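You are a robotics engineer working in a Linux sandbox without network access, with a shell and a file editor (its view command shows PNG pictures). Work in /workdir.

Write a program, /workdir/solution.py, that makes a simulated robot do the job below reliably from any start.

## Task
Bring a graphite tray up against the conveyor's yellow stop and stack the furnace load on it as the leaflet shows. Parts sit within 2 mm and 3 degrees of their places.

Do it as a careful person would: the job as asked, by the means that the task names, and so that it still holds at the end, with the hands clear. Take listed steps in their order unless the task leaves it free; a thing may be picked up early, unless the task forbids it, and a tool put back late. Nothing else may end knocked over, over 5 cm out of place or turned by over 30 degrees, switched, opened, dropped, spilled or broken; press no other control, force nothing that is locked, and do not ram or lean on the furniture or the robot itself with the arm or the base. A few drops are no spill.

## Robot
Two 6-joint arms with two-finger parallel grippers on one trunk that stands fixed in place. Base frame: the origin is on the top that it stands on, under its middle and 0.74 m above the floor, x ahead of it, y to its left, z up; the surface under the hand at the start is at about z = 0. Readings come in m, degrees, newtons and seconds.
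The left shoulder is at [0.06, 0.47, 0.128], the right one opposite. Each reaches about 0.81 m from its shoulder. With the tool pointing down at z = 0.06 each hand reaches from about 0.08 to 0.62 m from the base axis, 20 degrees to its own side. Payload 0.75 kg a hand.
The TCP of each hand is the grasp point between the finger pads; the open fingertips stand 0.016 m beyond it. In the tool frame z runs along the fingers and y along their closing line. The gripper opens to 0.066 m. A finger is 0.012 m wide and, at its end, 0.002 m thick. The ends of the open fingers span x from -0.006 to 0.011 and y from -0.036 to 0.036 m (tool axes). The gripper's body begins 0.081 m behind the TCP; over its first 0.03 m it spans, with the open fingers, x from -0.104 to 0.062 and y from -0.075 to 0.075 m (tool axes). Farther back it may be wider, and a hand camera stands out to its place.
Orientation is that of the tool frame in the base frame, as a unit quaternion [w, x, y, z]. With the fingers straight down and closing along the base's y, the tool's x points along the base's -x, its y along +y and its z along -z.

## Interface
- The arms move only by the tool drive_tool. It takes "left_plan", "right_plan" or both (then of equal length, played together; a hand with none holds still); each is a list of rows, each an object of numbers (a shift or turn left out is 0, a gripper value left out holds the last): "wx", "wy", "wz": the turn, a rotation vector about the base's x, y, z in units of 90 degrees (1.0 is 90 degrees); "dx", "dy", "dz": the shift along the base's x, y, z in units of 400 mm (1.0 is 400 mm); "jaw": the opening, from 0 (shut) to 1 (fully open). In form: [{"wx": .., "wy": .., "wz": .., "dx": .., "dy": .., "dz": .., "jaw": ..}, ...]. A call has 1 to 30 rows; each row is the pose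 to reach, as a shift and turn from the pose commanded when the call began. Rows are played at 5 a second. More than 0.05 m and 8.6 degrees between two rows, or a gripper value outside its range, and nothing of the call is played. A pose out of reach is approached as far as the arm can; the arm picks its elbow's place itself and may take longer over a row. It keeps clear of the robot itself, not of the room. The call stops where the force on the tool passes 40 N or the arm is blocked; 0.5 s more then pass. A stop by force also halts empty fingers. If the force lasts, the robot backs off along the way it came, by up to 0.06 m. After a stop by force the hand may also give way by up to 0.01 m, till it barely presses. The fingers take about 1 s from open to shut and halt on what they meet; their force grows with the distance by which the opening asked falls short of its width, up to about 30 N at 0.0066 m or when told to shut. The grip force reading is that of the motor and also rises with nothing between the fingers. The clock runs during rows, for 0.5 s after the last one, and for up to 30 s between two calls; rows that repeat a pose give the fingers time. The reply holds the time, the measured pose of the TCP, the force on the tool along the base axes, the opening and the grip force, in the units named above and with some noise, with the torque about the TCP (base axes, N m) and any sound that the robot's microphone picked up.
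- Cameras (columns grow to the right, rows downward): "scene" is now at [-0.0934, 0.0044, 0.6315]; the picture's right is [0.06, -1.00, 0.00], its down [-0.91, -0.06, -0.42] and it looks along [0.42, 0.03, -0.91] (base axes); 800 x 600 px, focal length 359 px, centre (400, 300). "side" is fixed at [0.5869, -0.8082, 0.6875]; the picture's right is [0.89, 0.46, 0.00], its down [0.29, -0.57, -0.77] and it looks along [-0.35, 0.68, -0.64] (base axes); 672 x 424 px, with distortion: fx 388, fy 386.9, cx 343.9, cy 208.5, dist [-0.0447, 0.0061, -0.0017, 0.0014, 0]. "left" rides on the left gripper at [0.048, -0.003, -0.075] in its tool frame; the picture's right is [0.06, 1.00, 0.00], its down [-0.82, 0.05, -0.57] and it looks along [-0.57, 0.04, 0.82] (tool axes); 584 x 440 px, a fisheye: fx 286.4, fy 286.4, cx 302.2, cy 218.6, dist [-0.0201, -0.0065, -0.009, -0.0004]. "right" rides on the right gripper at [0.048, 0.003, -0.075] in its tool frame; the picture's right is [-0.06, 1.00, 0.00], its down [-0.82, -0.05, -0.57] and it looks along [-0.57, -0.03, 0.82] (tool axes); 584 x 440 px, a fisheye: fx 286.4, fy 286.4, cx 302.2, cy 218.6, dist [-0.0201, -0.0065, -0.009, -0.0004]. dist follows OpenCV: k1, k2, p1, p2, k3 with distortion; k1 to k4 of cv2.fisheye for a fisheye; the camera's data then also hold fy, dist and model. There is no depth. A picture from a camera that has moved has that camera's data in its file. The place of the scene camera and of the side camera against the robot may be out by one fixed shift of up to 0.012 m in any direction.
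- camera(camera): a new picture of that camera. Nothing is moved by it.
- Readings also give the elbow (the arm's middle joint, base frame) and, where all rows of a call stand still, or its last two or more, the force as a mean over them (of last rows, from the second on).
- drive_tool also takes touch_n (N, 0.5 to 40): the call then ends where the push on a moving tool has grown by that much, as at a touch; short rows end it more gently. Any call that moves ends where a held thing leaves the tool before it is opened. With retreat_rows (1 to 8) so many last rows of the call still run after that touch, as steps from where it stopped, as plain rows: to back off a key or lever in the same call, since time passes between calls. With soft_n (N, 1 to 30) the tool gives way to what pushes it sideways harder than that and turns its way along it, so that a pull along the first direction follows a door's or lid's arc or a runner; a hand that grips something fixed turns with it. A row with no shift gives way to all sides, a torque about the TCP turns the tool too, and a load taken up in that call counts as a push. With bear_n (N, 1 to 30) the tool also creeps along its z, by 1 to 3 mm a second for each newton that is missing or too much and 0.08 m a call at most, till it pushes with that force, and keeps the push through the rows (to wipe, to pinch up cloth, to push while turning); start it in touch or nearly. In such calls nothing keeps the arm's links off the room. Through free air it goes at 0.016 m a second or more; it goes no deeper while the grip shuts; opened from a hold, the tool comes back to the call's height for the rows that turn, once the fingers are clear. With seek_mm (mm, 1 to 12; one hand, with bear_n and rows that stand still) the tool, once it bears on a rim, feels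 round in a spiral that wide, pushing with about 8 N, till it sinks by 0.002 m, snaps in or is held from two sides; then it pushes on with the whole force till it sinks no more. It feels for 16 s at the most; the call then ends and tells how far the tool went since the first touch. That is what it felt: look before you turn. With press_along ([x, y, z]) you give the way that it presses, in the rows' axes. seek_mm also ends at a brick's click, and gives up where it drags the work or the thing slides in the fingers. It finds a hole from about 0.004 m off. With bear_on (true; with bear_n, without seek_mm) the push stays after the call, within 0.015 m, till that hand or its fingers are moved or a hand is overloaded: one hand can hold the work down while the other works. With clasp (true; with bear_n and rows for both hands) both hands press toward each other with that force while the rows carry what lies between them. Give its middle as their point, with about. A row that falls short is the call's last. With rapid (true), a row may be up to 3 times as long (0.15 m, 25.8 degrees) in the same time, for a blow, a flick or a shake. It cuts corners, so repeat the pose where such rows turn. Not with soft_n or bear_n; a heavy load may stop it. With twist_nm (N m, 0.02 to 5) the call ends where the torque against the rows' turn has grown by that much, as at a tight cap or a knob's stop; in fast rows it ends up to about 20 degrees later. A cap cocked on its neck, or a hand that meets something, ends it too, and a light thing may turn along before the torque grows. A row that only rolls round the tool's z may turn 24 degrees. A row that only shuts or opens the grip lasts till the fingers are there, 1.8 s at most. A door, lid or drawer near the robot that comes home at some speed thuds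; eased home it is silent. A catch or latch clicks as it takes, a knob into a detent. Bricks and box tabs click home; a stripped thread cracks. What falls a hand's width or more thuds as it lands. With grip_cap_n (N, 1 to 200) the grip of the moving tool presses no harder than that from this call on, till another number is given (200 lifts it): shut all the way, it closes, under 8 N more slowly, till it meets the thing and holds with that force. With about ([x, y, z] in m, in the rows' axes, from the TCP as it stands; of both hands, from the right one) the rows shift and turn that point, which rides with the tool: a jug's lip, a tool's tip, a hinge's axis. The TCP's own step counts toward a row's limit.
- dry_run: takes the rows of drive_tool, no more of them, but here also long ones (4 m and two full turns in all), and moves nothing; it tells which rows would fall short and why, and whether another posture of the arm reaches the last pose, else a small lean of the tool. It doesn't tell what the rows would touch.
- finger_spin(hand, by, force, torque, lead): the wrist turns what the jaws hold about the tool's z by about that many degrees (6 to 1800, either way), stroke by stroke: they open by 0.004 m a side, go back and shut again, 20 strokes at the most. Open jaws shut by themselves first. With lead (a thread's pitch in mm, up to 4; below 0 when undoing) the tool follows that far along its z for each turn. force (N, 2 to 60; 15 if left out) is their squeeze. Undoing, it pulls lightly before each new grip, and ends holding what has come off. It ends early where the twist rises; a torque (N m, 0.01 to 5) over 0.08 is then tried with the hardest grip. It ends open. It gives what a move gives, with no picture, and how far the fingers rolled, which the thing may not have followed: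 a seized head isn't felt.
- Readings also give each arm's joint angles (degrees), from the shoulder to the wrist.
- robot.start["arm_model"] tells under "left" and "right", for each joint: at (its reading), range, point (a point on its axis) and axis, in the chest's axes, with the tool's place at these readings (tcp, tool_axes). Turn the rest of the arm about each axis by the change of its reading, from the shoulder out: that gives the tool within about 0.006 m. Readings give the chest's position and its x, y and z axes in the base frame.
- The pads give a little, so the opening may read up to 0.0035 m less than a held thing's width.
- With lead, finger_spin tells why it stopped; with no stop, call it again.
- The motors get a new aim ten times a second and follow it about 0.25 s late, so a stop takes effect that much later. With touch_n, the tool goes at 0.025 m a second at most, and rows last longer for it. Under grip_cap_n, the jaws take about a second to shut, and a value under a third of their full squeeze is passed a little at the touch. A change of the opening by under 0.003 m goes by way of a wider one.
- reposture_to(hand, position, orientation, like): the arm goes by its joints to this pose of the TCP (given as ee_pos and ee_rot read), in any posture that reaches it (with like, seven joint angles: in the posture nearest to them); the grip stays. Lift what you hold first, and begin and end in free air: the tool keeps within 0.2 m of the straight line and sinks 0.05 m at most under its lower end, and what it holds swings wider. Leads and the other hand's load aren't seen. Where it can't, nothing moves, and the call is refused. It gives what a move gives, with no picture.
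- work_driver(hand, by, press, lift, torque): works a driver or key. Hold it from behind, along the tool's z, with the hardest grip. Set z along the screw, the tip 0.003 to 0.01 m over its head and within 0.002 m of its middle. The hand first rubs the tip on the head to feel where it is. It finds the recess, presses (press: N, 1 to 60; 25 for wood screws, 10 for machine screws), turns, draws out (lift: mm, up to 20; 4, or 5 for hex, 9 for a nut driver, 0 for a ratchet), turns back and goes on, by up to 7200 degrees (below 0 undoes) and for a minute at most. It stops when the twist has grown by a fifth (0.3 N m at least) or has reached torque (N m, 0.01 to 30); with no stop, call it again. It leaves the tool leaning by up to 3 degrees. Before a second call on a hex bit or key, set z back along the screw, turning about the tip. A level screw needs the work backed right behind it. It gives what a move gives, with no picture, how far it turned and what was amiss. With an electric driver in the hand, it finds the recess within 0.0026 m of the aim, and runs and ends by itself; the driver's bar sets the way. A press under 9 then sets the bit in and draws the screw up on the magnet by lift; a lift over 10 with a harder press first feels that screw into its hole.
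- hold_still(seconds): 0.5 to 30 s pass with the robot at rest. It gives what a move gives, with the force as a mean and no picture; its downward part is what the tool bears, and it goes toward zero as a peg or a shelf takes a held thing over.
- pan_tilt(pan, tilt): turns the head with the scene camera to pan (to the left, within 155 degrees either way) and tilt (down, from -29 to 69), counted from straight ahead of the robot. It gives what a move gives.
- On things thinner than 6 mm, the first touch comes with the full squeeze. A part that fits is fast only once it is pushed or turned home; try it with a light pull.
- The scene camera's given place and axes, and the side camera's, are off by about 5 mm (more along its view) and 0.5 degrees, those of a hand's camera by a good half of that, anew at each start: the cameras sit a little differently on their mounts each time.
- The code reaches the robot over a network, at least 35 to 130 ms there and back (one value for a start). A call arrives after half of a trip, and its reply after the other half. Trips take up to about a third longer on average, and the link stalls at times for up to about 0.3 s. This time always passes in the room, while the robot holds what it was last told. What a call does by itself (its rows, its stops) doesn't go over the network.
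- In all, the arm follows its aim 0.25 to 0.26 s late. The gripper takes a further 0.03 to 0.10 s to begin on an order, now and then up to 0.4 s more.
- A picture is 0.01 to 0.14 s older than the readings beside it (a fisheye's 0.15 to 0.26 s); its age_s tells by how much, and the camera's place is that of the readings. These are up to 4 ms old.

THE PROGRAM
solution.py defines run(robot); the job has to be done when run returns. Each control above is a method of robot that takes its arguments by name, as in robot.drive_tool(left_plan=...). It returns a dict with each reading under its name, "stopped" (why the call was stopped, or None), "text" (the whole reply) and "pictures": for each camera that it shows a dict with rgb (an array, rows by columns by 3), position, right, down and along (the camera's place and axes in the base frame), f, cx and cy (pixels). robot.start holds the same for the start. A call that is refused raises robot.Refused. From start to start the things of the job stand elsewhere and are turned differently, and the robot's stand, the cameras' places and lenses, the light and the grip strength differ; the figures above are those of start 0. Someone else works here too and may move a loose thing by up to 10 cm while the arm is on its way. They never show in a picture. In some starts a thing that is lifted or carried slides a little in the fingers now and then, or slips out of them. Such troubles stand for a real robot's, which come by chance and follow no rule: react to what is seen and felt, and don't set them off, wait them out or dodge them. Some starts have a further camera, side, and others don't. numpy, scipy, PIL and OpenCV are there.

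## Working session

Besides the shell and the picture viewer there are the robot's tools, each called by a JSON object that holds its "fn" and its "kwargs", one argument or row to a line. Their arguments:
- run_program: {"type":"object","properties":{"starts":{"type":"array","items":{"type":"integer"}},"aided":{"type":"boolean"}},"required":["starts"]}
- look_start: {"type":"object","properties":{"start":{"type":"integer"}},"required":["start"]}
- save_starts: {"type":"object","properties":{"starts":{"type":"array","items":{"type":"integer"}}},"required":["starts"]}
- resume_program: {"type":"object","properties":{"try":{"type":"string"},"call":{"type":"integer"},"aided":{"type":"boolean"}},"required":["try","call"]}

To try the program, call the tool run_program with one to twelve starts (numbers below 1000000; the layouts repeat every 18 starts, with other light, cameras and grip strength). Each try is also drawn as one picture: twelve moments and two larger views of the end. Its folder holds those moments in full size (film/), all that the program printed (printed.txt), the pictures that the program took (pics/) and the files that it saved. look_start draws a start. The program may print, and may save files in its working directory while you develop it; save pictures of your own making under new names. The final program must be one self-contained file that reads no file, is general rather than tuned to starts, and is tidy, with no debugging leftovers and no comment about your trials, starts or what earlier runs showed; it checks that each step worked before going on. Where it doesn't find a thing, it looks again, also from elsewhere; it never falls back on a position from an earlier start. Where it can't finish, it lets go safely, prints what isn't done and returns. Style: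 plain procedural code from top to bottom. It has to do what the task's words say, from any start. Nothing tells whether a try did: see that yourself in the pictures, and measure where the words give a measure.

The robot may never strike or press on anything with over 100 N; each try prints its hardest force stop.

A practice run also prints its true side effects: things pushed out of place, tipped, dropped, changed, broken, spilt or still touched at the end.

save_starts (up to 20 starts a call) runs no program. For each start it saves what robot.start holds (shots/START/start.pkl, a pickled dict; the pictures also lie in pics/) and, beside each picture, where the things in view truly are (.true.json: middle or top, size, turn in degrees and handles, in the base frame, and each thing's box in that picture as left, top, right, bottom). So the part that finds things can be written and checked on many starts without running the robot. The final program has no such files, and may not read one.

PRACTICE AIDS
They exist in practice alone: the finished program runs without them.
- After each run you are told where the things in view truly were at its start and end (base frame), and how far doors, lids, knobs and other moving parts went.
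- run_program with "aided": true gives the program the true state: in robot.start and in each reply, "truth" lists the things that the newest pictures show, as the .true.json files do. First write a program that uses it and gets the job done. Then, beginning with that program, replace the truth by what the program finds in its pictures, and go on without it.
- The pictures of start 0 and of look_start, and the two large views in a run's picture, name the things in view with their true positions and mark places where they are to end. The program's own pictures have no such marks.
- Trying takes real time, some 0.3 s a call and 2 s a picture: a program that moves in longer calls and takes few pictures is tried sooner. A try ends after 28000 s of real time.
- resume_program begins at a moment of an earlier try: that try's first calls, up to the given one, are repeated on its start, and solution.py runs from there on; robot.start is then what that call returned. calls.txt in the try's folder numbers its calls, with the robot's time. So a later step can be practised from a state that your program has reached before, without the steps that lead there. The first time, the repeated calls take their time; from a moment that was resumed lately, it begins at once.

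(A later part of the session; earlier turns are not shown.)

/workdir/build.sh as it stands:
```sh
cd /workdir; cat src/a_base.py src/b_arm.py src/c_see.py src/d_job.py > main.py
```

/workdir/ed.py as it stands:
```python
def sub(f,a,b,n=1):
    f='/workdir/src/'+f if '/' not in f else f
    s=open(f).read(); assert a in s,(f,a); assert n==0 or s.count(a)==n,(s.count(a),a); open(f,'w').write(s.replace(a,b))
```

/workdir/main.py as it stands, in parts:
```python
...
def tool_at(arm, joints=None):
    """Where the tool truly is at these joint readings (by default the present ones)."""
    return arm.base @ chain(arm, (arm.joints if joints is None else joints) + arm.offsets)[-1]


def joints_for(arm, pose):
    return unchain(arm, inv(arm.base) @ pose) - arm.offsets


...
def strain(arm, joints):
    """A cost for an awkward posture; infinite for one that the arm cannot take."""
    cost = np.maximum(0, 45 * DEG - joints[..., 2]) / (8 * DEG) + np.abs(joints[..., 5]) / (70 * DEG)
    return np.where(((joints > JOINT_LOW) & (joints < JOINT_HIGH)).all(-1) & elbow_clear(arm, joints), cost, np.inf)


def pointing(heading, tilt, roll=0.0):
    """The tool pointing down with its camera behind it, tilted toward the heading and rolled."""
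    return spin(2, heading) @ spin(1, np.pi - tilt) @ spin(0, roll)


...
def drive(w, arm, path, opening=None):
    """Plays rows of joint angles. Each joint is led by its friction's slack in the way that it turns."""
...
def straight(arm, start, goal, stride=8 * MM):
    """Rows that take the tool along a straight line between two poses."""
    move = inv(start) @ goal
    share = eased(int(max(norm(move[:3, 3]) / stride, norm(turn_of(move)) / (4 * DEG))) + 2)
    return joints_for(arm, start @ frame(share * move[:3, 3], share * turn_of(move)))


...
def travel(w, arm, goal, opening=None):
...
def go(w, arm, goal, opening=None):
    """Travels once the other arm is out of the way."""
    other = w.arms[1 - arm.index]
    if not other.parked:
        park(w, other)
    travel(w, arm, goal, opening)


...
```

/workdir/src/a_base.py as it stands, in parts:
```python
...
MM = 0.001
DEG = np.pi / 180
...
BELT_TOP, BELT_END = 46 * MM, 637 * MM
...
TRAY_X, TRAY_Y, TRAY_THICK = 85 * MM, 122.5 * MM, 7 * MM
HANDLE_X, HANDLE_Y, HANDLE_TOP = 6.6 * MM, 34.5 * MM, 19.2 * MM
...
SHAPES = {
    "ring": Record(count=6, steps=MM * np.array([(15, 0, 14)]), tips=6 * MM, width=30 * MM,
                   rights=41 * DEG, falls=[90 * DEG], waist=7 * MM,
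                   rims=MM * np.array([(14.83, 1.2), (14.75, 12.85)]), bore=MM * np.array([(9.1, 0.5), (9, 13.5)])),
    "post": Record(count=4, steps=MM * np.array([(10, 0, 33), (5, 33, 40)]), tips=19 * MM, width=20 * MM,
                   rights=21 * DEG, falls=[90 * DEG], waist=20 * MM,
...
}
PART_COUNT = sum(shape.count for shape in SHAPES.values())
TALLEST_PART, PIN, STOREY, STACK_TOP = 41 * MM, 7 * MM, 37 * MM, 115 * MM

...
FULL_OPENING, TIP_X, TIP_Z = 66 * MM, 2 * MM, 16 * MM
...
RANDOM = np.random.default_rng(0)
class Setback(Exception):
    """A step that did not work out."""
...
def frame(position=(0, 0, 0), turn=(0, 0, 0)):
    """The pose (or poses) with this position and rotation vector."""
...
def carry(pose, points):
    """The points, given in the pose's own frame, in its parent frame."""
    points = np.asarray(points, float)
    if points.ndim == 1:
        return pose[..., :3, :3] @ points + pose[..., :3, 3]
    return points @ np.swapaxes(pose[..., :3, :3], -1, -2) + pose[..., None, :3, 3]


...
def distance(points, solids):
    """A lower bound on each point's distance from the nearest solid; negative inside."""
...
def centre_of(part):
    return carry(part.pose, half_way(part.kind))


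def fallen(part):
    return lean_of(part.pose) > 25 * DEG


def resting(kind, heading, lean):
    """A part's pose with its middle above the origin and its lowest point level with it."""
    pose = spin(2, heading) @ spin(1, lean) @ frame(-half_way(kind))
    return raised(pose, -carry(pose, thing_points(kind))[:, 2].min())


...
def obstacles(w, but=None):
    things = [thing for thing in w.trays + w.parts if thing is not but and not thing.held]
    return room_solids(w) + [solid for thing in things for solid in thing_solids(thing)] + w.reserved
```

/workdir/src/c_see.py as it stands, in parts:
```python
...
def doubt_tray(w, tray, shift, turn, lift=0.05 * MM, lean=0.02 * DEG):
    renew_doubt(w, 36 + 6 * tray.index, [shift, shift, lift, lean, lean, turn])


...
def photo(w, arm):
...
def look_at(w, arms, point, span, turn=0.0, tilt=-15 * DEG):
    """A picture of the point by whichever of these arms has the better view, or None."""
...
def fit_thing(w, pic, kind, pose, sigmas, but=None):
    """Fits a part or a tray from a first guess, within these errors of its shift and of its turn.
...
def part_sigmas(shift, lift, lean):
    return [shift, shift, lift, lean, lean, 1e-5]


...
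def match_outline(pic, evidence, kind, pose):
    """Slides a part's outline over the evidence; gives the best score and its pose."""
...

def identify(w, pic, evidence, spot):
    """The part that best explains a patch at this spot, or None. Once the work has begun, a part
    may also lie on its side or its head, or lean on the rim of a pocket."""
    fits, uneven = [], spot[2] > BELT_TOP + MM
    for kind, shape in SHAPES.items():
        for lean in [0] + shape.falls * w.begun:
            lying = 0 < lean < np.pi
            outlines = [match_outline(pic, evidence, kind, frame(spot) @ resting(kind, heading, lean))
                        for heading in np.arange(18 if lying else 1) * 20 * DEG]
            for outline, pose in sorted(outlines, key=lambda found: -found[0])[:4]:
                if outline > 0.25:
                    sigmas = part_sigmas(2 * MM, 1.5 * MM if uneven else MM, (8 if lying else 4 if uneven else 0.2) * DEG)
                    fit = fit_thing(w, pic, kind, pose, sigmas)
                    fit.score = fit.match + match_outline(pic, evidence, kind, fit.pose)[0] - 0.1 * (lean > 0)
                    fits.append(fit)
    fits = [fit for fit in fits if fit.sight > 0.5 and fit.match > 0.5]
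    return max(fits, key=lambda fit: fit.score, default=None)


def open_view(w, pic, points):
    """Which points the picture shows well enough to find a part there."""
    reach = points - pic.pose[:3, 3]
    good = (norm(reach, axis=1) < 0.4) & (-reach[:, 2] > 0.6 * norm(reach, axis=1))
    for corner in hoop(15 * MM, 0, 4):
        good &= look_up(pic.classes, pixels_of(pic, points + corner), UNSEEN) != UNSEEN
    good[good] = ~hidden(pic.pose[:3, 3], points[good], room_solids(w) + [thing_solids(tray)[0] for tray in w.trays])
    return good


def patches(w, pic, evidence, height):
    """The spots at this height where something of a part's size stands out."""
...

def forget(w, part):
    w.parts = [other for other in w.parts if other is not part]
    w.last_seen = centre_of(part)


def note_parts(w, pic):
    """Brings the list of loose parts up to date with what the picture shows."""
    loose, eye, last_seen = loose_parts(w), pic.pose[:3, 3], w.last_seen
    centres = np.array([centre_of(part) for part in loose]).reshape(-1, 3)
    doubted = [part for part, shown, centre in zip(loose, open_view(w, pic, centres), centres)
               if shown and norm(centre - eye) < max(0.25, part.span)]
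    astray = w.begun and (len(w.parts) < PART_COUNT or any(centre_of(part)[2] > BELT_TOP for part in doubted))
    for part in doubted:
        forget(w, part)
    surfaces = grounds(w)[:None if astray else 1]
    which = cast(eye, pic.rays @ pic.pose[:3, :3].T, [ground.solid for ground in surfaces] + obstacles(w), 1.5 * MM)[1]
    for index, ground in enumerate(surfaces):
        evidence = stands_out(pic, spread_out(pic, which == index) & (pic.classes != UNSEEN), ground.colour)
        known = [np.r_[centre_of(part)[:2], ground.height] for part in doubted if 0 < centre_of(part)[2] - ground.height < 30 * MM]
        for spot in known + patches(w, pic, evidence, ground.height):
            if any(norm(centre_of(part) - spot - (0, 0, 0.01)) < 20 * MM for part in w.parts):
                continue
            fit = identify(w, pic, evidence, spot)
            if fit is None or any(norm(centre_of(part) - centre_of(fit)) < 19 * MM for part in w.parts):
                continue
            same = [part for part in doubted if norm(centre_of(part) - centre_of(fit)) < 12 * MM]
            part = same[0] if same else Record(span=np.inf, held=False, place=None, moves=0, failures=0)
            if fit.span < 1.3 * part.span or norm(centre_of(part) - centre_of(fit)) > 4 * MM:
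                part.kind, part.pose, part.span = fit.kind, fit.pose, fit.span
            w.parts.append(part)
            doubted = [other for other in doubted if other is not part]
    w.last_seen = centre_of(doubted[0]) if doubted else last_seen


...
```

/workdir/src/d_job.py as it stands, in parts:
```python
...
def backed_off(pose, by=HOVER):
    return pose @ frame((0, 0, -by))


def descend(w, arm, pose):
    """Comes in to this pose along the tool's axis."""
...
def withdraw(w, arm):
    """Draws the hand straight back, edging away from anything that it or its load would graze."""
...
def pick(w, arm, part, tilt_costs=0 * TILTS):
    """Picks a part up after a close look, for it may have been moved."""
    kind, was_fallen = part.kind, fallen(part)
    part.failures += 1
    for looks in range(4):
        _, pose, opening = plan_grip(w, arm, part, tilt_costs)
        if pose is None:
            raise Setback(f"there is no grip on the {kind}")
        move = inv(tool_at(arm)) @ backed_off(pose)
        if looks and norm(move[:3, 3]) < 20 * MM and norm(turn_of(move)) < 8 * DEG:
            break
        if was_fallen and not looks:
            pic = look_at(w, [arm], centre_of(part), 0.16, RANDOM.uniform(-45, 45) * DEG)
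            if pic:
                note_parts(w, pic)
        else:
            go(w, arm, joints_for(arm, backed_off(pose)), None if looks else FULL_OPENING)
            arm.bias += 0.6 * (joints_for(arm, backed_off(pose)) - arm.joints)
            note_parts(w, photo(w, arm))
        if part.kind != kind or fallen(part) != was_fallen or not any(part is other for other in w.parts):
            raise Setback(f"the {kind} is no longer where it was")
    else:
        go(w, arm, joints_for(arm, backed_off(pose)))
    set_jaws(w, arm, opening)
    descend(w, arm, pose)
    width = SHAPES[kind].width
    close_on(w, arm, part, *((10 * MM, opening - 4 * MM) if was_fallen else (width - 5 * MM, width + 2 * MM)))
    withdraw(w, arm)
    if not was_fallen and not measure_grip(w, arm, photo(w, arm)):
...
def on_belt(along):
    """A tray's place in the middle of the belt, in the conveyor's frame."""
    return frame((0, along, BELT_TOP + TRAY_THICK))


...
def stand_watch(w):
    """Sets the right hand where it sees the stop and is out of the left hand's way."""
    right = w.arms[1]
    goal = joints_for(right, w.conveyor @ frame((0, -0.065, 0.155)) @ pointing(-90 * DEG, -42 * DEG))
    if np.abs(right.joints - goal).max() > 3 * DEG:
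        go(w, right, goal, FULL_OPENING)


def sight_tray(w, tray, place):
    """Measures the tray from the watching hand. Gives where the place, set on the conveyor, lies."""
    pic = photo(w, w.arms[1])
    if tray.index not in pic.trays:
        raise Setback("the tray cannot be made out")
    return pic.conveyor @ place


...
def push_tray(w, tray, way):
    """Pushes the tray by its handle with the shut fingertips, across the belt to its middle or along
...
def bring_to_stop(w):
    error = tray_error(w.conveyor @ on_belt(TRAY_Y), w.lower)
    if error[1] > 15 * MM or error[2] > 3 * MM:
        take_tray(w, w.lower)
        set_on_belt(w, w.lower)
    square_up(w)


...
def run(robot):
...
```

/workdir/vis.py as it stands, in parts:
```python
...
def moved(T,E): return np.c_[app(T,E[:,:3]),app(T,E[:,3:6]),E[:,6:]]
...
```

```bash
cd /workdir; sed -n 336,700p src/d_job.py
```

```text
    """Takes a part to the place, or else does what has to come first: clears the conveyor of strays,
    finds a part, stands it up, hands it on to the other arm, or moves its neighbours."""
    if move_aside(w, [part for part in loose_parts(w) if centre_of(part)[2] > BELT_TOP]):
        return
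    parts = [part for part in loose_parts(w) if part.kind == place.kind]
    if not parts:
        for part in loose_parts(w):
            part.span = np.inf
        if not seek_parts(w, lambda: any(part.kind == place.kind for part in loose_parts(w))):
            raise Setback(f"a {place.kind} is missing")
        return
    upright = [part for part in parts if not fallen(part)]
    costs = [release_costs(w, arm, place.kind, place.tray.pose @ place.seat) for arm in w.arms]
    taker = min(w.arms, key=lambda arm: costs[arm.index].min())
    direct, arm, part = best_grip(w, upright, costs, per_move=0)
    if direct < best_grip(w, upright)[0] + costs[taker.index].min() + 3:
        pick(w, arm, part, costs[arm.index])
        seat(w, arm, place)
    elif np.isinf(costs[taker.index].min()):
        raise Setback(f"the place of a {place.kind} cannot be reached")
    elif not move_aside(w, upright, taker) and not move_aside(w, parts, taker):
        if not move_aside(w, [other for other in loose_parts(w) if any(norm(centre_of(other) - centre_of(part)) < 0.1 for part in parts)]):
            for part in parts:
                forget(w, part)
            raise Setback(f"no {place.kind} can be gripped")


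def load(w, places):
    """Fills the places in their order, and ends with a look that finds them all right."""
    if any(place.part or place.failures for place in places):
        inspect(w, places)
    for _ in range(3):
        empty = [place for place in places if not place.part]
        for place in empty:
            for _ in range(8):
                if not place.part:
                    fill(w, place)
            if not place.part:
                raise Setback(f"a {place.kind} could not be placed")
        if not empty:
            return
        inspect(w, places)
    raise Setback("the parts do not stay in their places")


# ---------------------------------------------------------------- the trays
# The left hand carries them. It sees little past its load, so the right hand's camera guides it.

def on_belt(along):
    """A tray's place in the middle of the belt, in the conveyor's frame."""
    return frame((0, along, BELT_TOP + TRAY_THICK))


def tray_error(target, tray):
    """How far the tray's worst corner is from its place: across the belt, along it, and in height."""
    corners = np.c_[SEATS, np.zeros(4)]
    return np.abs(carry(inv(target) @ tray.pose, corners) - corners).max(0)


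def stand_watch(w):
    """Sets the right hand where it sees the stop and is out of the left hand's way."""
    right = w.arms[1]
    goal = joints_for(right, w.conveyor @ frame((0, -0.065, 0.155)) @ pointing(-90 * DEG, -42 * DEG))
    if np.abs(right.joints - goal).max() > 3 * DEG:
        go(w, right, goal, FULL_OPENING)


def sight_tray(w, tray, place):
    """Measures the tray from the watching hand. Gives where the place, set on the conveyor, lies."""
    pic = photo(w, w.arms[1])
    if tray.index not in pic.trays:
        raise Setback("the tray cannot be made out")
    return pic.conveyor @ place


def take_tray(w, tray):
    """Grips a tray across the middle of its handle, after a last look at whether it is still there."""
    left, grip = w.arms[0], raised(pointing(-90 * DEG, 0.0), 6 * MM) @ frame((-TIP_X, 0, -TIP_Z))
    for _ in range(3):
        stand_watch(w)
        photo(w, w.arms[1])
        travel(w, left, joints_for(left, backed_off(tray.pose @ grip)), FULL_OPENING)
        doubt_tray(w, tray, 3 * MM, DEG, MM, 0.5 * DEG)
        pic = photo(w, left)
        if tray.index in pic.trays:
            break
        refind_tray(w, tray)
    else:
        raise Setback("the tray cannot be made out")
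    set_jaws(w, left, 2 * HANDLE_X + 18 * MM)
    descend(w, left, pic.trays[tray.index] @ grip)
    doubt_tray(w, tray, 1.5 * MM, 0.5 * DEG)
    if tray.index not in photo(w, left).trays:
        raise Setback("the tray is no longer where it was")
    left.unloaded = left.bias.copy()
    close_on(w, left, tray, 2 * HANDLE_X - 4 * MM, 2 * HANDLE_X + 3 * MM)
    guide(w, raised(tray.pose, 18 * MM), 4 * MM)


def guide(w, pose, stride=8 * MM):
    """Takes the held tray straight to this pose, learning how far its weight bends the arm."""
    left = w.arms[0]
    goal = joints_for(left, pose @ inv(left.grip))
    drive(w, left, np.vstack([straight(left, tool_at(left), tool_at(left, goal), stride), goal]))
    left.bias += 0.7 * (goal - left.joints)


def carry_tray(w, tray, place, height):
    """Brings the held tray, level and clear of all below it, to at least this height above a place."""
    target = w.conveyor @ place
    level = max(carry(tray.pose, thing_points("tray"))[:, 2].max() + 22 * MM, target[2, 3] + height)
    guide(w, frame(np.r_[tray.pose[:2, 3], level], turn_of(target)), 4 * MM)
    guide(w, frame(np.r_[target[:2, 3], level], turn_of(target)))


def release_tray(w, tray):
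    left = w.arms[0]
    relax(w, left)
    let_go(w, left, 24 * MM)
    left.bias = left.unloaded
    withdraw(w, left)
    doubt_tray(w, tray, 2 * MM, DEG, 2 * MM, DEG)
    for arm in w.arms[::-1]:
        photo(w, arm)


def set_on_belt(w, tray):
    """Sets the held tray down: the lower one just short of the stop, the upper one at the far end."""
    place = on_belt(TRAY_Y + 7 * MM if tray is w.lower else BELT_END - TRAY_Y - 25 * MM)
    carry_tray(w, tray, place, 22 * MM)
    guide(w, raised(w.conveyor @ place, 22 * MM), 4 * MM)
    pic = photo(w, w.arms[1])
    lower_onto(w, w.arms[0], (pic.conveyor if tray.index in pic.trays else w.conveyor) @ place, 5 * MM, 0.6 * MM)
    release_tray(w, tray)


def push_tray(w, tray, way):
    """Pushes the tray by its handle with the shut fingertips, across the belt to its middle or along
    it to the stop. The push grows step by step, and ends when the tray is there or goes no farther."""
    left, direction = w.arms[0], w.conveyor[:3, :3] @ way
    contact = carry(tray.pose, -way * (HANDLE_X + 6 * MM, HANDLE_Y + 6 * MM, 0) + (0, 0, 9 * MM))
    pose = frame(contact) @ pointing(np.arctan2(direction[1], direction[0]), 20 * DEG) @ frame((2.4 * MM, 0, -TIP_Z))
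    if np.isinf(strain(left, joints_for(left, pose))):
        raise Setback("the tray cannot be pushed")
    travel(w, left, joints_for(left, backed_off(pose)), 0)
    descend(w, left, pose)
    step = 6 * MM
    for _ in range(40):
        drive(w, left, straight(left, pose, frame(step * direction) @ pose, 2.5 * MM))
        pose = frame(step * direction) @ pose
        doubt_tray(w, tray, max(step, 2 * MM), 0.7 * DEG)
        remaining = -(inv(sight_tray(w, tray, on_belt(TRAY_Y))) @ tray.pose)[:3, 3] @ way
        if remaining < 0.3 * MM or (pose - tool_at(left))[:3, 3] @ direction > 24 * MM:
            break
        step = np.clip(remaining + 3 * MM * abs(way[1]), MM, 8 * MM)
    here = tool_at(left)
    drive(w, left, straight(left, here, frame(-6 * MM * direction) @ here, 3 * MM))
    withdraw(w, left)


def square_up(w):
    """Makes the lower tray lie in the middle of the belt and against the stop."""
    tray = w.lower
    stand_watch(w)
    for pushes in range(6):
        doubt_tray(w, tray, 2 * MM, 0.7 * DEG)
        target = sight_tray(w, tray, on_belt(TRAY_Y))
        across, gap = (inv(target) @ tray.pose)[0, 3], tray_error(target, tray)[1]
        if abs(across) > (1.1 + 0.2 * pushes) * MM and gap < 10 * MM:
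            push_tray(w, tray, np.array([-np.sign(across), 0, 0]))
        elif gap > (0.8 + 0.3 * pushes) * MM:
            push_tray(w, tray, np.array([0, -1, 0]))
        else:
            return
    raise Setback("the tray does not lie against the stop")


def bring_to_stop(w):
    error = tray_error(w.conveyor @ on_belt(TRAY_Y), w.lower)
    if error[1] > 15 * MM or error[2] > 3 * MM:
        take_tray(w, w.lower)
        set_on_belt(w, w.lower)
    square_up(w)


def stack_tray(w):
    """Lowers the upper tray onto the posts, so that their pins come up through its corner holes."""
    tray, place = w.upper, inv(w.conveyor) @ raised(w.lower.pose, STOREY)
    take_tray(w, tray)
    carry_tray(w, tray, place, 32 * MM)
    for _ in range(4):
        guide(w, raised(sight_tray(w, tray, place), 20 * MM), 4 * MM)
        lower_onto(w, w.arms[0], sight_tray(w, tray, place), PIN, 0.6 * MM)
        if tray_error(sight_tray(w, tray, place), tray)[2] < 2.5 * MM:
            break
    release_tray(w, tray)
    if not is_stacked(w):
        raise Setback("the upper tray does not sit on the posts")


def is_stacked(w):
    return (tray_error(raised(w.lower.pose, STOREY), w.upper) < (4 * MM, 4 * MM, 3 * MM)).all()


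# ---------------------------------------------------------------- the job

def new_world(robot):
    start = robot.start
    w = Record(robot=robot, arms=[new_arm(start, "left", 0), new_arm(start, "right", 1)], trays=[], parts=[], reserved=[],
               conveyor=frame((0, 0, -1)), card=frame((0, 0, -1)), doubt=np.eye(51) * 1e-10,
               begun=False, upset=False, setbacks=0, last_seen=None, lost_tray=None)
    mast = hull(np.vstack([hoop(0.035, 0, 8) + end for end in ((0, 0, 0.1), (-0.12, 0, 0.6))]))
    w.fixtures = [box(LIMIT_AHEAD, 2, -2, 2, 0, 2), box(-2, 2, LIMIT_LEFT, 2, 0.06, 2), drum(0.055, 0, 0.06), drum(0.042, 0, 0.14), mast]
    for arm in w.arms:
        w.fixtures += placed(frame(arm.shoulder * (1, 1, 0)), [drum(0.105, 0, 0.02), drum(0.075, 0, 0.18)])
        renew_doubt(w, 18 * arm.index, arm_doubt())
    return w


def get_bearings(w):
    """Finds the conveyor, the trays and the leaflet, and calibrates both arms."""
    left, right = w.arms
    for arm in w.arms:
        park(w, arm)
    w.trays = []
    find_conveyor(w)
    pics = calibrate(w, left, [(0.04, 0.28, 0, -7), (0.06, 0.21, 50, -7), (0.08, 0.21, -40, 7), (0.3, 0.24, 30, -22), (0.5, 0.24, -60, -15)])
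    pics += calibrate(w, right, [(0.04, 0.28, 0, -7), (0.06, 0.21, -50, -7), (0.08, 0.21, 40, 7), (0.0, 0.19, 90, -15)])
    for arm in (right, left):
        pics.append(look_at(w, [arm], carry(w.card, (0.03, 0, 0.1)), 0.3, -heading_to(arm, w.card[:3, 3]), 22 * DEG))
        if find_card(w, [pic for pic in pics if pic and pic.fitted]):
            break
    if len(w.trays) < 2:
        raise Setback("the two trays were not found")
    w.lower, w.upper = sorted(w.trays, key=lambda tray: norm(tray.pose[:2, 3] - w.conveyor[:2, 3]))


def survey(w):
    w.last_seen = carry(w.conveyor, (0, -0.1, 0))
    seek_parts(w, lambda: len(w.parts) >= PART_COUNT)
    w.begun = True


def build_storey(w, places):
    """Loads the lower tray and sets the upper one on it. That goes back to the belt if it lies askew."""
    if is_stacked(w):
        return
    if tray_error(w.conveyor @ on_belt(carry(inv(w.conveyor), w.upper.pose[:3, 3])[1]), w.upper)[2] > 5 * MM:
        take_tray(w, w.upper)
        set_on_belt(w, w.upper)
    load(w, places)
    make_room(w)
    square_up(w)
    stack_tray(w)


def recover(w):
    """After a setback: empties the hands, draws them clear, and looks for whatever has gone astray."""
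    for arm in w.arms:
        thing = arm.holds
        if has_slipped(arm):
            arm.holds, thing.held = None, False
            if thing.kind == "tray":
                w.lost_tray, arm.bias = thing, arm.unloaded
            else:
                forget(w, thing)
        elif thing and thing.kind == "tray":
            set_on_belt(w, thing)
        if clearance(tool_at(arm), moving_points(arm, arm.opening), obstacles(w) + [loose_parts_layer()]) < 10 * MM:
            withdraw(w, arm)
        if arm.holds:
            put_aside(w, arm, w.arms[1])
    if w.lost_tray:
        refind_tray(w, w.lost_tray)
        w.lost_tray = None
    if w.begun:
        seek_parts(w, lambda: len(w.parts) >= PART_COUNT, 0.2)


def attempt(w, step, *arguments):
    """Does a step, and after a setback recovers and does what is left of it."""
    while True:
        try:
            if w.upset:
                recover(w)
                w.upset = False
            return step(w, *arguments)
        except (Setback, w.robot.Refused) as setback:
            print(f"Setback: {setback}.")
            w.upset, w.setbacks = True, w.setbacks + 1
            if w.setbacks > MOST_SETBACKS:
                raise Setback(setback) from None


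def clear_hands(w):
    """Sets down whatever is still held and parks both arms."""
    for arm in w.arms:
        for _ in range(3):
            try:
                if has_slipped(arm):
                    let_go(w, arm)
                elif arm.holds and arm.holds.kind == "tray":
                    set_on_belt(w, arm.holds)
                elif arm.holds:
                    put_aside(w, arm, arm)
                park(w, arm)
                break
            except (Setback, w.robot.Refused) as setback:
                print(f"Setback: {setback}.")


def run(robot):
    w = new_world(robot)
    to_do = ["bringing a tray to the stop", "loading it and stacking the second tray", "loading the bushes"]
    try:
        attempt(w, get_bearings)
        attempt(w, survey)
        attempt(w, make_room)
        attempt(w, bring_to_stop)
        to_do.pop(0)
        attempt(w, build_storey, places_on(w.lower, "ring") + places_on(w.lower, "post"))
        to_do.pop(0)
        attempt(w, load, places_on(w.upper, "bush"))
        to_do.pop(0)
    except Setback as setback:
        print(f"Giving up: {setback}.")
    clear_hands(w)
    print("Not done: " + "; ".join(to_do) + "." if to_do else "The load is stacked against the stop.")
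```

```bash
cd /workdir; cat hooks.py; cat exp4.py; cat tmp/o.txt | cut -c1-220 | head -90
```

```text
"""Development prints, patched over the program's functions."""
import numpy as np, time
np.set_printoptions(suppress=True,precision=2,linewidth=200)
def install(M,robot):
    def wrap(name,after,before=None):
        f=getattr(M,name,None)
        if f is None: return
        def g(*a,**k):
            if before: before(*a,**k)
            r=f(*a,**k)
            if after: after(r,*a,**k)
            return r
        setattr(M,name,g)
    def P(*a): print(f'[{robot.n} {robot.t:.0f}s]',*a,flush=True)
    M.P=P; D=np.degrees; mm=lambda p:p[:3,3]*1000
    def truth(name,near):
        c=[t for t in (robot.truth or []) if name in t['name']]
        if not c: return None
        t=min(c,key=lambda t:np.linalg.norm(np.array(t['centre'])-near[:3]))
        return ([round(1000*v) for v in t['centre']],t['tilt'],t['yaw']) if np.hypot(*(np.array(t['centre'][:2])-near[:2]))<0.03 else None
    M.truth=truth
    def desc(p): return f"{p.kind}({','.join(str(round(v*1000)) for v in M.centre_of(p))} lean {D(M.lean_of(p.pose)):.0f} to {D(np.arctan2(p.pose[1,2],p.pose[0,2])):.0f})"
    M.desc=desc
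    def ph(pic,w,arm):
        pic.n=robot.n
        P('photo',arm.name,pic.fitted,pic.matched/(pic.shown+1e-9),pic.shown.astype(int),{k:(mm(M.inv(pic.conveyor)@v),D(M.turn_of(M.inv(pic.conveyor)@v))) for k,v in pic.trays.items()}.__repr__().replace('array','')) if hasattr(pic,'matched') else P('photo',arm.name)
    wrap('photo',ph)
    def cal(r,w,arm,v): P('CAL',arm.name,[int(100*p.matched[0]/p.shown[0]) for p in r],D(arm.offsets),'mount',mm(arm.mount),'base',(M.carry(arm.base,arm.shoulder)-arm.shoulder)*1000,D(M.turn_of(arm.base)))
    wrap('calibrate',cal)
    wrap('find_conveyor',lambda r,w:P('conveyor',mm(w.conveyor),D(M.turn_of(w.conveyor))))
    wrap('find_card',lambda r,w,p:P('card',r,mm(w.card),D(M.turn_of(w.card))))
    wrap('note_parts',lambda r,w,p:P('parts',len(w.parts),''.join(sorted(q.kind[0] for q in M.loose_parts(w))),*[f'ODD {desc(q)} {truth(q.kind,M.centre_of(q))}' for q in M.loose_parts(w) if M.fallen(q) or q.pose[2,3]>.02]))
    def tv(r,w,arm,goal,o=None): P('travel',arm.name,mm(M.tool_at(arm,goal)),'q',D(goal).round(),'miss',D(arm.joints-goal))
    wrap('travel',tv)
    n0=[0]
    def st0(*a,**k): n0[0]=robot.n
    def st(r,w,arm,goal,*a,**k): P('settle',robot.n-n0[0],'miss',mm(M.tool_at(arm))-mm(M.tool_at(arm,goal)),'bias',D(arm.bias))
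    wrap('settle',st,st0)
    wrap('descend',lambda r,w,arm,pose:P('descend miss',mm(M.tool_at(arm))-mm(pose),D(M.turn_of(M.tool_at(arm)@M.inv(pose))),'tilt',round(180-D(M.lean_of(pose)))))
    wrap('close_on',lambda r,w,arm,t,*a:P('CLOSED',t.kind,round(arm.opening*1000,1),'grip',mm(arm.grip),arm.grip[:3,2]))
    wrap('pick',None,lambda w,arm,part,*a:P('PICK',arm.name,desc(part),truth(part.kind,M.centre_of(part))))
    wrap('measure_grip',lambda r,w,arm,pic:P('inhand',r,mm(arm.grip),D(arm.grip[:2,2]),'grasp',mm(arm.grasp)))
    def lo(r,w,arm,target,*a):
        P('LOWERED',arm.holds.kind,mm(arm.holds.pose)-mm(target),'lean',D(arm.holds.pose[:2,2]),'tool',round(180-D(M.lean_of(M.tool_at(arm)))),'F',arm.reading[arm.name+'_ft_force'])
    wrap('lower_onto',lo)
    oft=M.fit_thing; fits=[]
    def ft(w,pic,kind,pose,*a):
        r=oft(w,pic,kind,pose,*a); fits.append((r,pose)); del fits[:-6]; return r
    M.fit_thing=ft
    def cs(r,w,place,pic):
        P('SEATED?',r,place.kind,mm(place.seat)[:2],*[f'[{f.sight:.2f} {f.match:.2f} {mm(M.inv(t)@f.pose).round(1)} {D((M.inv(t)@f.pose)[:2,2]).round(1)}]' for f,t in fits],truth(place.kind,mm(place.tray.pose@place.seat)/1000+(0,0,.01)))
    wrap('check_seated',cs,lambda *a:fits.clear())
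    wrap('guide',lambda r,w,p,*a:P('guided',mm(w.arms[0].holds.pose)-mm(p),D(M.turn_of(w.arms[0].holds.pose@M.inv(p))),'bias',D(w.arms[0].bias)))
    wrap('sight_tray',lambda r,w,t,p:P('SIGHT',mm(M.inv(r)@t.pose),D(M.turn_of(M.inv(r)@t.pose)),'tool',mm(M.tool_at(w.arms[0])),'F',w.arms[0].reading['left_ft_force'],truth('tray',t.pose[:3,3])))
    wrap('release_tray',lambda r,w,t:P('TRAY SET',mm(M.inv(w.conveyor)@t.pose),D(M.turn_of(M.inv(w.conveyor)@t.pose)),truth('tray',t.pose[:3,3])))
    wrap('refind_tray',lambda r,w,t:P('REFOUND',mm(t.pose),D(M.turn_of(t.pose)),truth('tray',t.pose[:3,3])))
    wrap('push_tray',None,lambda w,t,way:P('PUSH',way))
    wrap('put_aside',lambda r,w,arm,t:P('ASIDE'))
    wrap('recover',lambda r,w:P('RECOVERED',len(w.parts)))
    wrap('inspect',None,lambda w,p:P('INSPECT'))
    wrap('survey',lambda r,w:P('SURVEY',len(w.parts),''.join(sorted(q.kind[0] for q in w.parts))))
    for s in ('make_room','square_up','stack_tray'): wrap(s,None,lambda w,s=s:P(s.upper()))
import numpy as np
def job(M,robot):
    w=M.new_world(robot); rng=np.random.default_rng(int(robot.start['left_ee_pos'][1]*1e4)%1000)
    try:
        M.attempt(w,M.get_bearings); M.attempt(w,M.survey); M.attempt(w,M.bring_to_stop)
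        def drop(w,kind,share):
            parts=[p for p in M.loose_parts(w) if p.kind==kind and not M.fallen(p)]
            _,arm,part=M.best_grip(w,parts)
            M.pick(w,arm,part)
            a=M.tool_at(arm); b=M.carry(w.lower.pose,(rng.uniform(-.05,.05),rng.uniform(-.1,.05),0))
            p=a[:3,3]+(b-a[:3,3])*share; p[2]=.13 if share>.6 else .1
            M.go(w,arm,M.joints_for(arm,M.frame(p)@M.pointing(M.heading_to(arm,p),rng.uniform(-25,15)*M.DEG)))
            M.P('DROP',kind,p); M.forget(w,part); M.let_go(w,arm); robot.hold_still(seconds=1.5)
            M.seek_parts(w,lambda:len(w.parts)>=16,.2)
        def tidy(w):
            for _ in range(5):
                odd=[p for p in M.loose_parts(w) if M.fallen(p) or M.centre_of(p)[2]>.046]
                if not odd: return
                if not M.move_aside(w,odd): M.P('NO GRIP',*map(M.desc,odd)); return
        for kind,share in (('post',.2),('bush',.3),('bush',1),('post',1),('ring',1),('bush',.75),('post',.7),('bush',.1)):
            M.attempt(w,drop,kind,share); M.attempt(w,tidy)
            if w.setbacks>8: break
    finally: M.clear_hands(w)
    M.P('DONE')
start1 36 0 [418. -13.   0.] bush 0 span 0.27 GOOD b0:m0.79,o0.72,e24@-99 BAD b106:m0.71,o0.71,e13 b106:m0.62,o0.70,e8
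start1 36 0 [ 409. -136.    0.] bush 0 span 0.24 GOOD b0:m0.89,o0.80,e53@-157 BAD r0:m0.76,o0.85,e25 b180:m0.70,o0.81,e17
start1 237 0 [ 263. -371.    0.] post 90 span 0.24 GOOD p90:m0.79,o0.84,e15@-168 p90:m0.79,o0.84,e17@-169 p90:m0.58,o0.74,e5@12 p90:m0.56,o0.74,e4@11 BAD
start1 237 0 [ 230. -296.    0.] ring 0 span 0.26 GOOD r0:m0.87,o0.70,e32@-87 BAD b180:m0.75,o0.75,e19 b0:m0.69,o0.64,e21
start1 239 0 [ 264. -371.    0.] post 90 span 0.17 GOOD p90:m0.80,o0.89,e21@-168 p90:m0.78,o0.89,e19@-168 p90:m0.75,o0.78,e18@12 p90:m0.58,o0.78,e6@12 BAD
start1 239 0 [ 174. -335.    0.] ring 0 span 0.18 GOOD r0:m0.82,o0.59,e33@153 BAD b180:m0.74,o0.64,e21 b0:m0.60,o0.55,e13
start1 241 0 [ 267. -370.    0.] post 90 span 0.14 GOOD p90:m0.88,o0.89,e28@12 p90:m0.88,o0.89,e28@12 p90:m0.84,o0.87,e31@-168 p90:m0.81,o0.87,e28@-169 BAD
start1 243 0 [ 264. -369.    0.] post 90 span 0.14 GOOD p90:m0.79,o0.90,e18@-168 p90:m0.74,o0.89,e14@-168 p90:m0.59,o0.84,e8@12 p90:m0.54,o0.83,e3@12 BAD
start1 245 0 [ 267. -371.    0.] post 90 span 0.14 GOOD p90:m0.90,o0.89,e30@11 p90:m0.90,o0.89,e30@11 p90:m0.82,o0.88,e29@-169 p90:m0.80,o0.88,e28@-169 BAD
start1 261 0 [ 399. -406.    0.] post 90 span 0.28 GOOD p90:m0.80,o0.84,e15@-172 p90:m0.79,o0.83,e14@-171 p90:m0.77,o0.78,e13@8 p90:m0.77,o0.76,e13@9 BAD
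start1 261 0 [ 345. -166.    0.] ring 0 span 0.36 GOOD r0:m0.84,o0.80,e20@-111 BAD b106:m0.69,o0.85,e11 b180:m0.70,o0.80,e11
start1 263 0 [ 399. -406.    0.] post 90 span 0.16 GOOD p90:m0.84,o0.89,e23@-172 p90:m0.81,o0.91,e20@-172 p90:m0.77,o0.80,e19@8 p90:m0.72,o0.79,e15@8 BAD
start1 265 0 [ 408. -406.    0.] post 90 span 0.17 GOOD p90:m0.77,o0.90,e24@-173 p90:m0.77,o0.90,e20@7 p90:m0.76,o0.90,e19@7 BAD
start1 267 0 [ 394. -404.    0.] post 90 span 0.14 GOOD p90:m0.85,o0.83,e25@-172 p90:m0.77,o0.83,e20@-172 p90:m0.69,o0.81,e17@7 BAD
start1 269 0 [ 400. -407.    0.] post 90 span 0.14 GOOD p90:m0.82,o0.91,e24@7 p90:m0.82,o0.90,e23@7 p90:m0.79,o0.90,e27@-173 p90:m0.59,o0.80,e8@-169 BAD
start1 285 0 [ 491. -441.    0.] post 90 span 0.23 GOOD p90:m0.82,o0.85,e19@165 p90:m0.75,o0.87,e14@166 p90:m0.80,o0.76,e18@-14 p90:m0.64,o0.76,e8@-15 BAD
start1 287 0 [ 490. -442.    0.] post 90 span 0.17 GOOD p90:m0.77,o0.89,e18@165 p90:m0.75,o0.89,e16@166 p90:m0.74,o0.79,e14@-14 p90:m0.71,o0.76,e12@-14 BAD
start1 304 0 [ 405. -414.    0.] post 0 span 0.23 GOOD BAD p90:m0.68,o0.63,e7 r90:m0.61,o0.66,e6
start4 38 0 [ 289. -315.    0.] None None span 0.30 GOOD BAD p0:m0.83,o0.91,e19 r90:m0.55,o0.84,e3
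start4 38 0 [ 427. -129.    0.] None None span 0.33 GOOD BAD p0:m0.79,o0.83,e16 p90:m0.72,o0.86,e8
start4 42 0 [108. -73.   0.] ring 0 span 0.41 GOOD r0:m0.86,o0.79,e18@91 BAD b106:m0.76,o0.82,e13 b180:m0.70,o0.79,e10
start4 42 0 [ -75. -421.    0.] None None span 0.31 GOOD BAD r90:m0.68,o0.47,e8 r90:m0.68,o0.46,e8
start4 205 0 [ 394. -340.    0.] post 90 span 0.22 GOOD p90:m0.82,o0.86,e19@-165 p90:m0.81,o0.86,e19@-166 p90:m0.81,o0.78,e19@15 p90:m0.65,o0.74,e8@14 BAD r90:m0.55,o0.50,e3 r90:m0.55,o0.50,e3
start4 205 0 [334. -91.   0.] ring 0 span 0.33 GOOD r0:m0.51,o0.47,e0@-33 BAD r90:m0.79,o0.49,e12 b0:m0.76,o0.47,e12
start4 207 0 [ 397. -336.    0.] post 90 span 0.17 GOOD p90:m0.84,o0.89,e23@-166 p90:m0.75,o0.89,e16@-167 p90:m0.84,o0.77,e24@15 p90:m0.51,o0.73,e1@9 BAD
start4 209 0 [ 404. -336.    0.] post 90 span 0.14 GOOD p90:m0.84,o0.90,e24@15 p90:m0.82,o0.89,e23@15 p90:m0.78,o0.89,e25@-165 BAD
start4 211 0 [ 393. -341.    0.] post 90 span 0.14 GOOD p90:m0.74,o0.84,e17@-165 p90:m0.70,o0.86,e15@-165 p90:m0.63,o0.82,e11@15 BAD
start4 213 0 [ 399. -337.    0.] post 90 span 0.14 GOOD p90:m0.86,o0.88,e27@14 p90:m0.86,o0.87,e27@14 p90:m0.80,o0.87,e27@-166 p90:m0.54,o0.84,e3@-169 BAD
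start4 229 0 [ 459. -451.    0.] post 90 span 0.26 GOOD p90:m0.84,o0.80,e16@-173 p90:m0.83,o0.80,e16@-172 p90:m0.76,o0.72,e13@7 p90:m0.70,o0.70,e9@7 BAD b106:m0.52,o0.62,e2
start4 231 0 [ 110. -266.    0.] ring 0 span 0.25 GOOD r0:m0.79,o0.69,e25@153 BAD b106:m0.65,o0.75,e12 b106:m0.63,o0.74,e11
start4 233 0 [ 461. -451.    0.] post 90 span 0.17 GOOD p90:m0.82,o0.89,e22@-172 p90:m0.79,o0.91,e19@-172 p90:m0.78,o0.78,e20@8 p90:m0.73,o0.74,e16@8 BAD
start4 235 0 [ 469. -449.    0.] post 90 span 0.14 GOOD p90:m0.83,o0.89,e24@7 p90:m0.80,o0.89,e22@8 p90:m0.78,o0.89,e25@-173 BAD
start4 237 0 [ 456. -451.    0.] post 90 span 0.15 GOOD p90:m0.77,o0.88,e19@-172 p90:m0.75,o0.88,e15@-172 p90:m0.74,o0.78,e16@7 p90:m0.61,o0.78,e7@8 BAD
start4 240 0 [ 462. -449.    0.] post 90 span 0.16 GOOD p90:m0.80,o0.88,e20@-172 p90:m0.83,o0.86,e25@-172 p90:m0.80,o0.78,e21@8 p90:m0.73,o0.78,e16@9 BAD
start4 242 0 [ 467. -451.    0.] post 90 span 0.14 GOOD p90:m0.84,o0.92,e25@7 p90:m0.83,o0.91,e24@7 p90:m0.77,o0.91,e26@-173 BAD
start4 244 0 [ 455. -451.    0.] post 90 span 0.14 GOOD p90:m0.81,o0.90,e22@-173 p90:m0.78,o0.90,e17@-172 p90:m0.79,o0.79,e19@7 BAD
start4 246 0 [ 464. -449.    0.] post 90 span 0.14 GOOD p90:m0.79,o0.90,e21@7 p90:m0.78,o0.90,e21@8 p90:m0.74,o0.90,e22@-173 p90:m0.53,o0.81,e3@-169 BAD
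start4 261 0 [ 452. -450.    0.] post 90 span 0.26 GOOD p90:m0.85,o0.80,e18@-180 p90:m0.79,o0.72,e15@1 BAD
start4 263 0 [ 454. -453.    0.] post 90 span 0.17 GOOD p90:m0.84,o0.85,e23@-180 p90:m0.80,o0.76,e21@1 BAD
start4 265 0 [ 459. -452.    0.] post 90 span 0.17 GOOD p90:m0.79,o0.91,e26@180 p90:m0.76,o0.90,e19@0 BAD
start4 294 0 [ 289. -160.    0.] ring 0 span 0.26 GOOD r0:m0.91,o0.86,e36@-19 BAD b180:m0.77,o0.90,e21 b0:m0.69,o0.76,e22
start4 294 0 [ 232. -190.    0.] ring 0 span 0.27 GOOD r0:m0.84,o0.89,e28@-154 BAD b180:m0.69,o0.95,e13 b0:m0.69,o0.84,e19
start4 294 0 [ 340. -154.    0.] bush 0 span 0.26 GOOD b0:m0.89,o0.87,e46@-144 BAD r0:m0.77,o0.93,e23 b180:m0.67,o0.90,e13
start4 309 0 [ 426. -134.    0.] post 0 span 0.34 GOOD p0:m0.76,o0.89,e14@91 BAD p90:m0.72,o0.85,e8 p90:m0.69,o0.84,e7
start4 309 2 [228. -32.  52.] bush 0 span 0.23 GOOD b0:m0.87,o0.49,e48@52 BAD r0:m0.77,o0.52,e20 b180:m0.75,o0.52,e20
start5 122 0 [ 428. -309.    0.] None None span 0.26 GOOD BAD p90:m0.81,o0.68,e15 p0:m0.78,o0.63,e15
start5 122 0 [ 410. -270.    0.] bush 0 span 0.27 GOOD b0:m0.88,o0.85,e44@-78 BAD r0:m0.77,o0.91,e23 b180:m0.70,o0.89,e16
start5 124 0 [ 430. -306.    0.] None None span 0.16 GOOD BAD p90:m0.78,o0.76,e19 p0:m0.77,o0.73,e21
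start5 126 0 [ 428. -308.    0.] post 0 span 0.16 GOOD p0:m0.74,o0.74,e21@-55 BAD p90:m0.71,o0.77,e14 p90:m0.67,o0.62,e12
start5 126 0 [ 413. -272.    0.] bush 0 span 0.14 GOOD b0:m0.84,o0.84,e44@103 BAD r0:m0.71,o0.88,e21 b180:m0.50,o0.83,e0
start5 140 0 [ 487. -470.    0.] None None span 0.23 GOOD BAD p90:m0.79,o0.83,e18 p90:m0.73,o0.84,e14
start5 142 0 [ 486. -463.    0.] None None span 0.17 GOOD BAD p90:m0.79,o0.86,e20 p90:m0.67,o0.88,e11
start5 159 0 [ 493. -447.    0.] None None span 0.28 GOOD BAD p0:m0.83,o0.83,e19 b0:m0.50,o0.84,e1
bush 59 [[0.76, 0.79, 0.85], [0.62, 0.74, 0.92]]
post 34 [[0.66, 0.67, 0.82], [0.52, 0.71, 0.88]]
ring 48 [[0.76, 0.78, 0.85], [0.48, 0.57, 0.76]]
weak false 16 [[0.5, 0.5, 0.53], [0.31, 0.32, 0.38]]
```

```bash
cd /workdir; cat ed.py; cat > tmp/e1.py <<'EOF'
import sys; sys.path.insert(0,'/workdir')
from ed import sub
C='src/c_see.py'; J='src/d_job.py'
s=open(C).read()
a=s.index('def identify('); b=s.index('def open_view(')
s=s[:a]+'''def identify(w, pic, evidence, spot, lacking, last):
    """The part that best explains a patch at this spot, or None. The kinds that are lacking are
    favoured, and so is the part that was last seen here; those alone may also have fallen over."""
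    fits, uneven = [], spot[2] > BELT_TOP + MM
    for kind, shape in SHAPES.items():
        was_here = last is not None and last.kind == kind
        for lean in [0] + shape.falls * (w.begun and (kind in lacking or was_here and fallen(last))):
            lying = 0 < lean < np.pi
            outlines = [match_outline(pic, evidence, kind, frame(spot) @ resting(kind, heading, lean))
                        for heading in np.arange(18 if lying else 1) * 20 * DEG]
            for outline, pose in sorted(outlines, key=lambda found: -found[0])[:4]:
                if outline > 0.25:
                    sigmas = part_sigmas(2 * MM, 1.5 * MM if uneven else MM, (8 if lying else 4 if uneven else 0.2) * DEG)
                    fit = fit_thing(w, pic, kind, pose, sigmas)
                    fit.score = fit.match + match_outline(pic, evidence, kind, fit.pose)[0]
                    fit.score -= 0.1 * (lean > 0) + 0.1 * (kind not in lacking and not was_here)
                    if fit.sight > 0.5 and fit.match > 0.5 and fit.score > (0.9 if was_here and not lean else 1.1):
                        fits.append(fit)
    solids = obstacles(w)
    return max([fit for fit in fits if distance([centre_of(fit)], solids)[0] > 4 * MM], key=lambda fit: fit.score, default=None)


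'''+s[b:]
open(C,'w').write(s)
sub(C,'''    astray = w.begun and (len(w.parts) < PART_COUNT or any(centre_of(part)[2] > BELT_TOP for part in doubted))
''','''    lacking = lacking_kinds(w)
    astray = w.begun and (lacking or any(centre_of(part)[2] > BELT_TOP for part in doubted))
''')
sub(C,'''        known = [np.r_[centre_of(part)[:2], ground.height] for part in doubted if 0 < centre_of(part)[2] - ground.height < 30 * MM]
        for spot in known + patches(w, pic, evidence, ground.height):
''','''        known = [(np.r_[centre_of(part)[:2], ground.height], part) for part in doubted if 0 < centre_of(part)[2] - ground.height < 30 * MM]
        for spot, last in known + [(spot, None) for spot in patches(w, pic, evidence, ground.height)]:
''')
sub(C,'fit = identify(w, pic, evidence, spot)','fit = identify(w, pic, evidence, spot, lacking, last)')
sub(C,'''def forget(w, part):''','''def lacking_kinds(w):
    return [kind for kind, shape in SHAPES.items() if sum(part.kind == kind for part in w.parts) < shape.count]


def forget(w, part):''')
sub(J,'''        if was_fallen and not looks:
            pic = look_at(w, [arm], centre_of(part), 0.16, RANDOM.uniform(-45, 45) * DEG)
            if pic:
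                note_parts(w, pic)
        else:
            go(w, arm, joints_for(arm, backed_off(pose)), None if looks else FULL_OPENING)
            arm.bias += 0.6 * (joints_for(arm, backed_off(pose)) - arm.joints)
            note_parts(w, photo(w, arm))
''','''        if was_fallen and not looks:
            pic = look_at(w, [arm], centre_of(part), 0.16, RANDOM.uniform(-45, 45) * DEG)
            if pic:
                note_parts(w, pic)
        else:
            go(w, arm, joints_for(arm, backed_off(pose)), None if looks else FULL_OPENING)
            arm.bias += 0.6 * (joints_for(arm, backed_off(pose)) - arm.joints)
            if not was_fallen:
                note_parts(w, photo(w, arm))
''')
sub(J,'''    """Picks a part up after a close look, for it may have been moved."""''','''    """Picks a part up after a close look, for it may have been moved. Which way a fallen one points
    shows only from straight above."""''')
s=open(J).read()
a=s.index('def push_tray('); b=s.index('def bring_to_stop(')
s=s[:a]+'''def push_tray(w, tray, way):
    """Pushes the tray by its handle with the shut fingertips, step by step: across the belt to its
    middle, or along it until it stands still under a firm push. Gives whether it ended so."""
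    left, direction = w.arms[0], w.conveyor[:3, :3] @ way
    contact = carry(tray.pose, -way * (HANDLE_X + 6 * MM, HANDLE_Y + 6 * MM, 0) + (0, 0, 9 * MM))
    pose = frame(contact) @ pointing(np.arctan2(direction[1], direction[0]), 20 * DEG) @ frame((2.4 * MM, 0, -TIP_Z))
    if np.isinf(strain(left, joints_for(left, pose))):
        raise Setback("the tray cannot be pushed")
    travel(w, left, joints_for(left, backed_off(pose)), 0)
    descend(w, left, pose)
    step, remaining, blocked = 5 * MM, np.inf, False
    for _ in range(40):
        drive(w, left, straight(left, pose, frame(step * direction) @ pose, 2.5 * MM))
        pose, before = frame(step * direction) @ pose, remaining
        force = -direction @ left.reading["left_ft_force"]
        doubt_tray(w, tray, max(step, 2 * MM), 0.7 * DEG)
        remaining = -(inv(sight_tray(w, tray, on_belt(TRAY_Y))) @ tray.pose)[:3, 3] @ way
        blocked = force > (15 if before - remaining < 0.4 * MM else 24) or (pose - tool_at(left))[:3, 3] @ direction > 20 * MM
        if blocked or way[0] and remaining < 0.3 * MM:
            break
        step = np.clip(remaining, (1 if way[0] else 2.5) * MM, 8 * MM)
    here = tool_at(left)
    drive(w, left, straight(left, here, frame(-6 * MM * direction) @ here, 3 * MM))
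    withdraw(w, left)
    return blocked


def square_up(w):
    """Makes the lower tray lie in the middle of the belt and against the stop. The gap that the
    camera reads once the tray has been felt to touch is the measure from then on."""
    tray, touched = w.lower, False
    stand_watch(w)
    for pushes in range(6):
        doubt_tray(w, tray, 2 * MM, 0.7 * DEG)
        target = sight_tray(w, tray, on_belt(TRAY_Y))
        across, gap = (inv(target) @ tray.pose)[:2, 3]
        if touched and gap < 2.5 * MM:
            w.gap_at_touch = gap
        if abs(across) > (1.1 + 0.2 * pushes) * MM and gap < 10 * MM:
            push_tray(w, tray, np.array([-np.sign(across), 0, 0]))
            touched = False
        elif gap > w.gap_at_touch + 0.4 * MM:
            touched = push_tray(w, tray, np.array([0, -1, 0]))
        else:
            return
    raise Setback("the tray does not lie against the stop")


'''+s[b:]
open(J,'w').write(s)
sub(J,'last_seen=None, lost_tray=None)','last_seen=None, lost_tray=None, gap_at_touch=-np.inf)')
sub(J,'lambda: len(w.parts) >= PART_COUNT)','lambda: not lacking_kinds(w))')
sub(J,'lambda: len(w.parts) >= PART_COUNT, 0.2)','lambda: not lacking_kinds(w), 0.2)')
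sub('src/a_base.py','PART_COUNT = sum(shape.count for shape in SHAPES.values())\n','')
EOF
python3 tmp/e1.py; grep -n PART_COUNT src/*.py; cat > expfull.py <<'EOF'
def job(M,robot):
    M.run(robot)
EOF
sh mk.sh expfull.py; python3 -c "import main"; cat tmp/lay.py | head -20
```

```text
def sub(f,a,b,n=1):
    f='/workdir/src/'+f if '/' not in f else f
    s=open(f).read(); assert a in s,(f,a); assert n==0 or s.count(a)==n,(s.count(a),a); open(f,'w').write(s.replace(a,b))
import json,glob,numpy as np
def layout(s):
    th=[]
    for f in glob.glob(f'/workdir/shots/{s}/pics/*.true.json'):
        d=json.load(open(f)); d=d['things'] if isinstance(d,dict) else d
        for t in d:
            if not any(t['name']==u['name'] and np.linalg.norm(np.subtract(t['centre'],u['centre']))<.005 for u in th): th.append(t)
    return th
if __name__=='__main__':
  for s in range(18):
    th=layout(s)
    print(s,' '.join(f"{t['name'].split()[-1][0]}({t['centre'][0]*1000:.0f},{t['centre'][1]*1000:.0f})" for t in sorted(th,key=lambda t:t['name']) if 'tray' not in t['name']))
```

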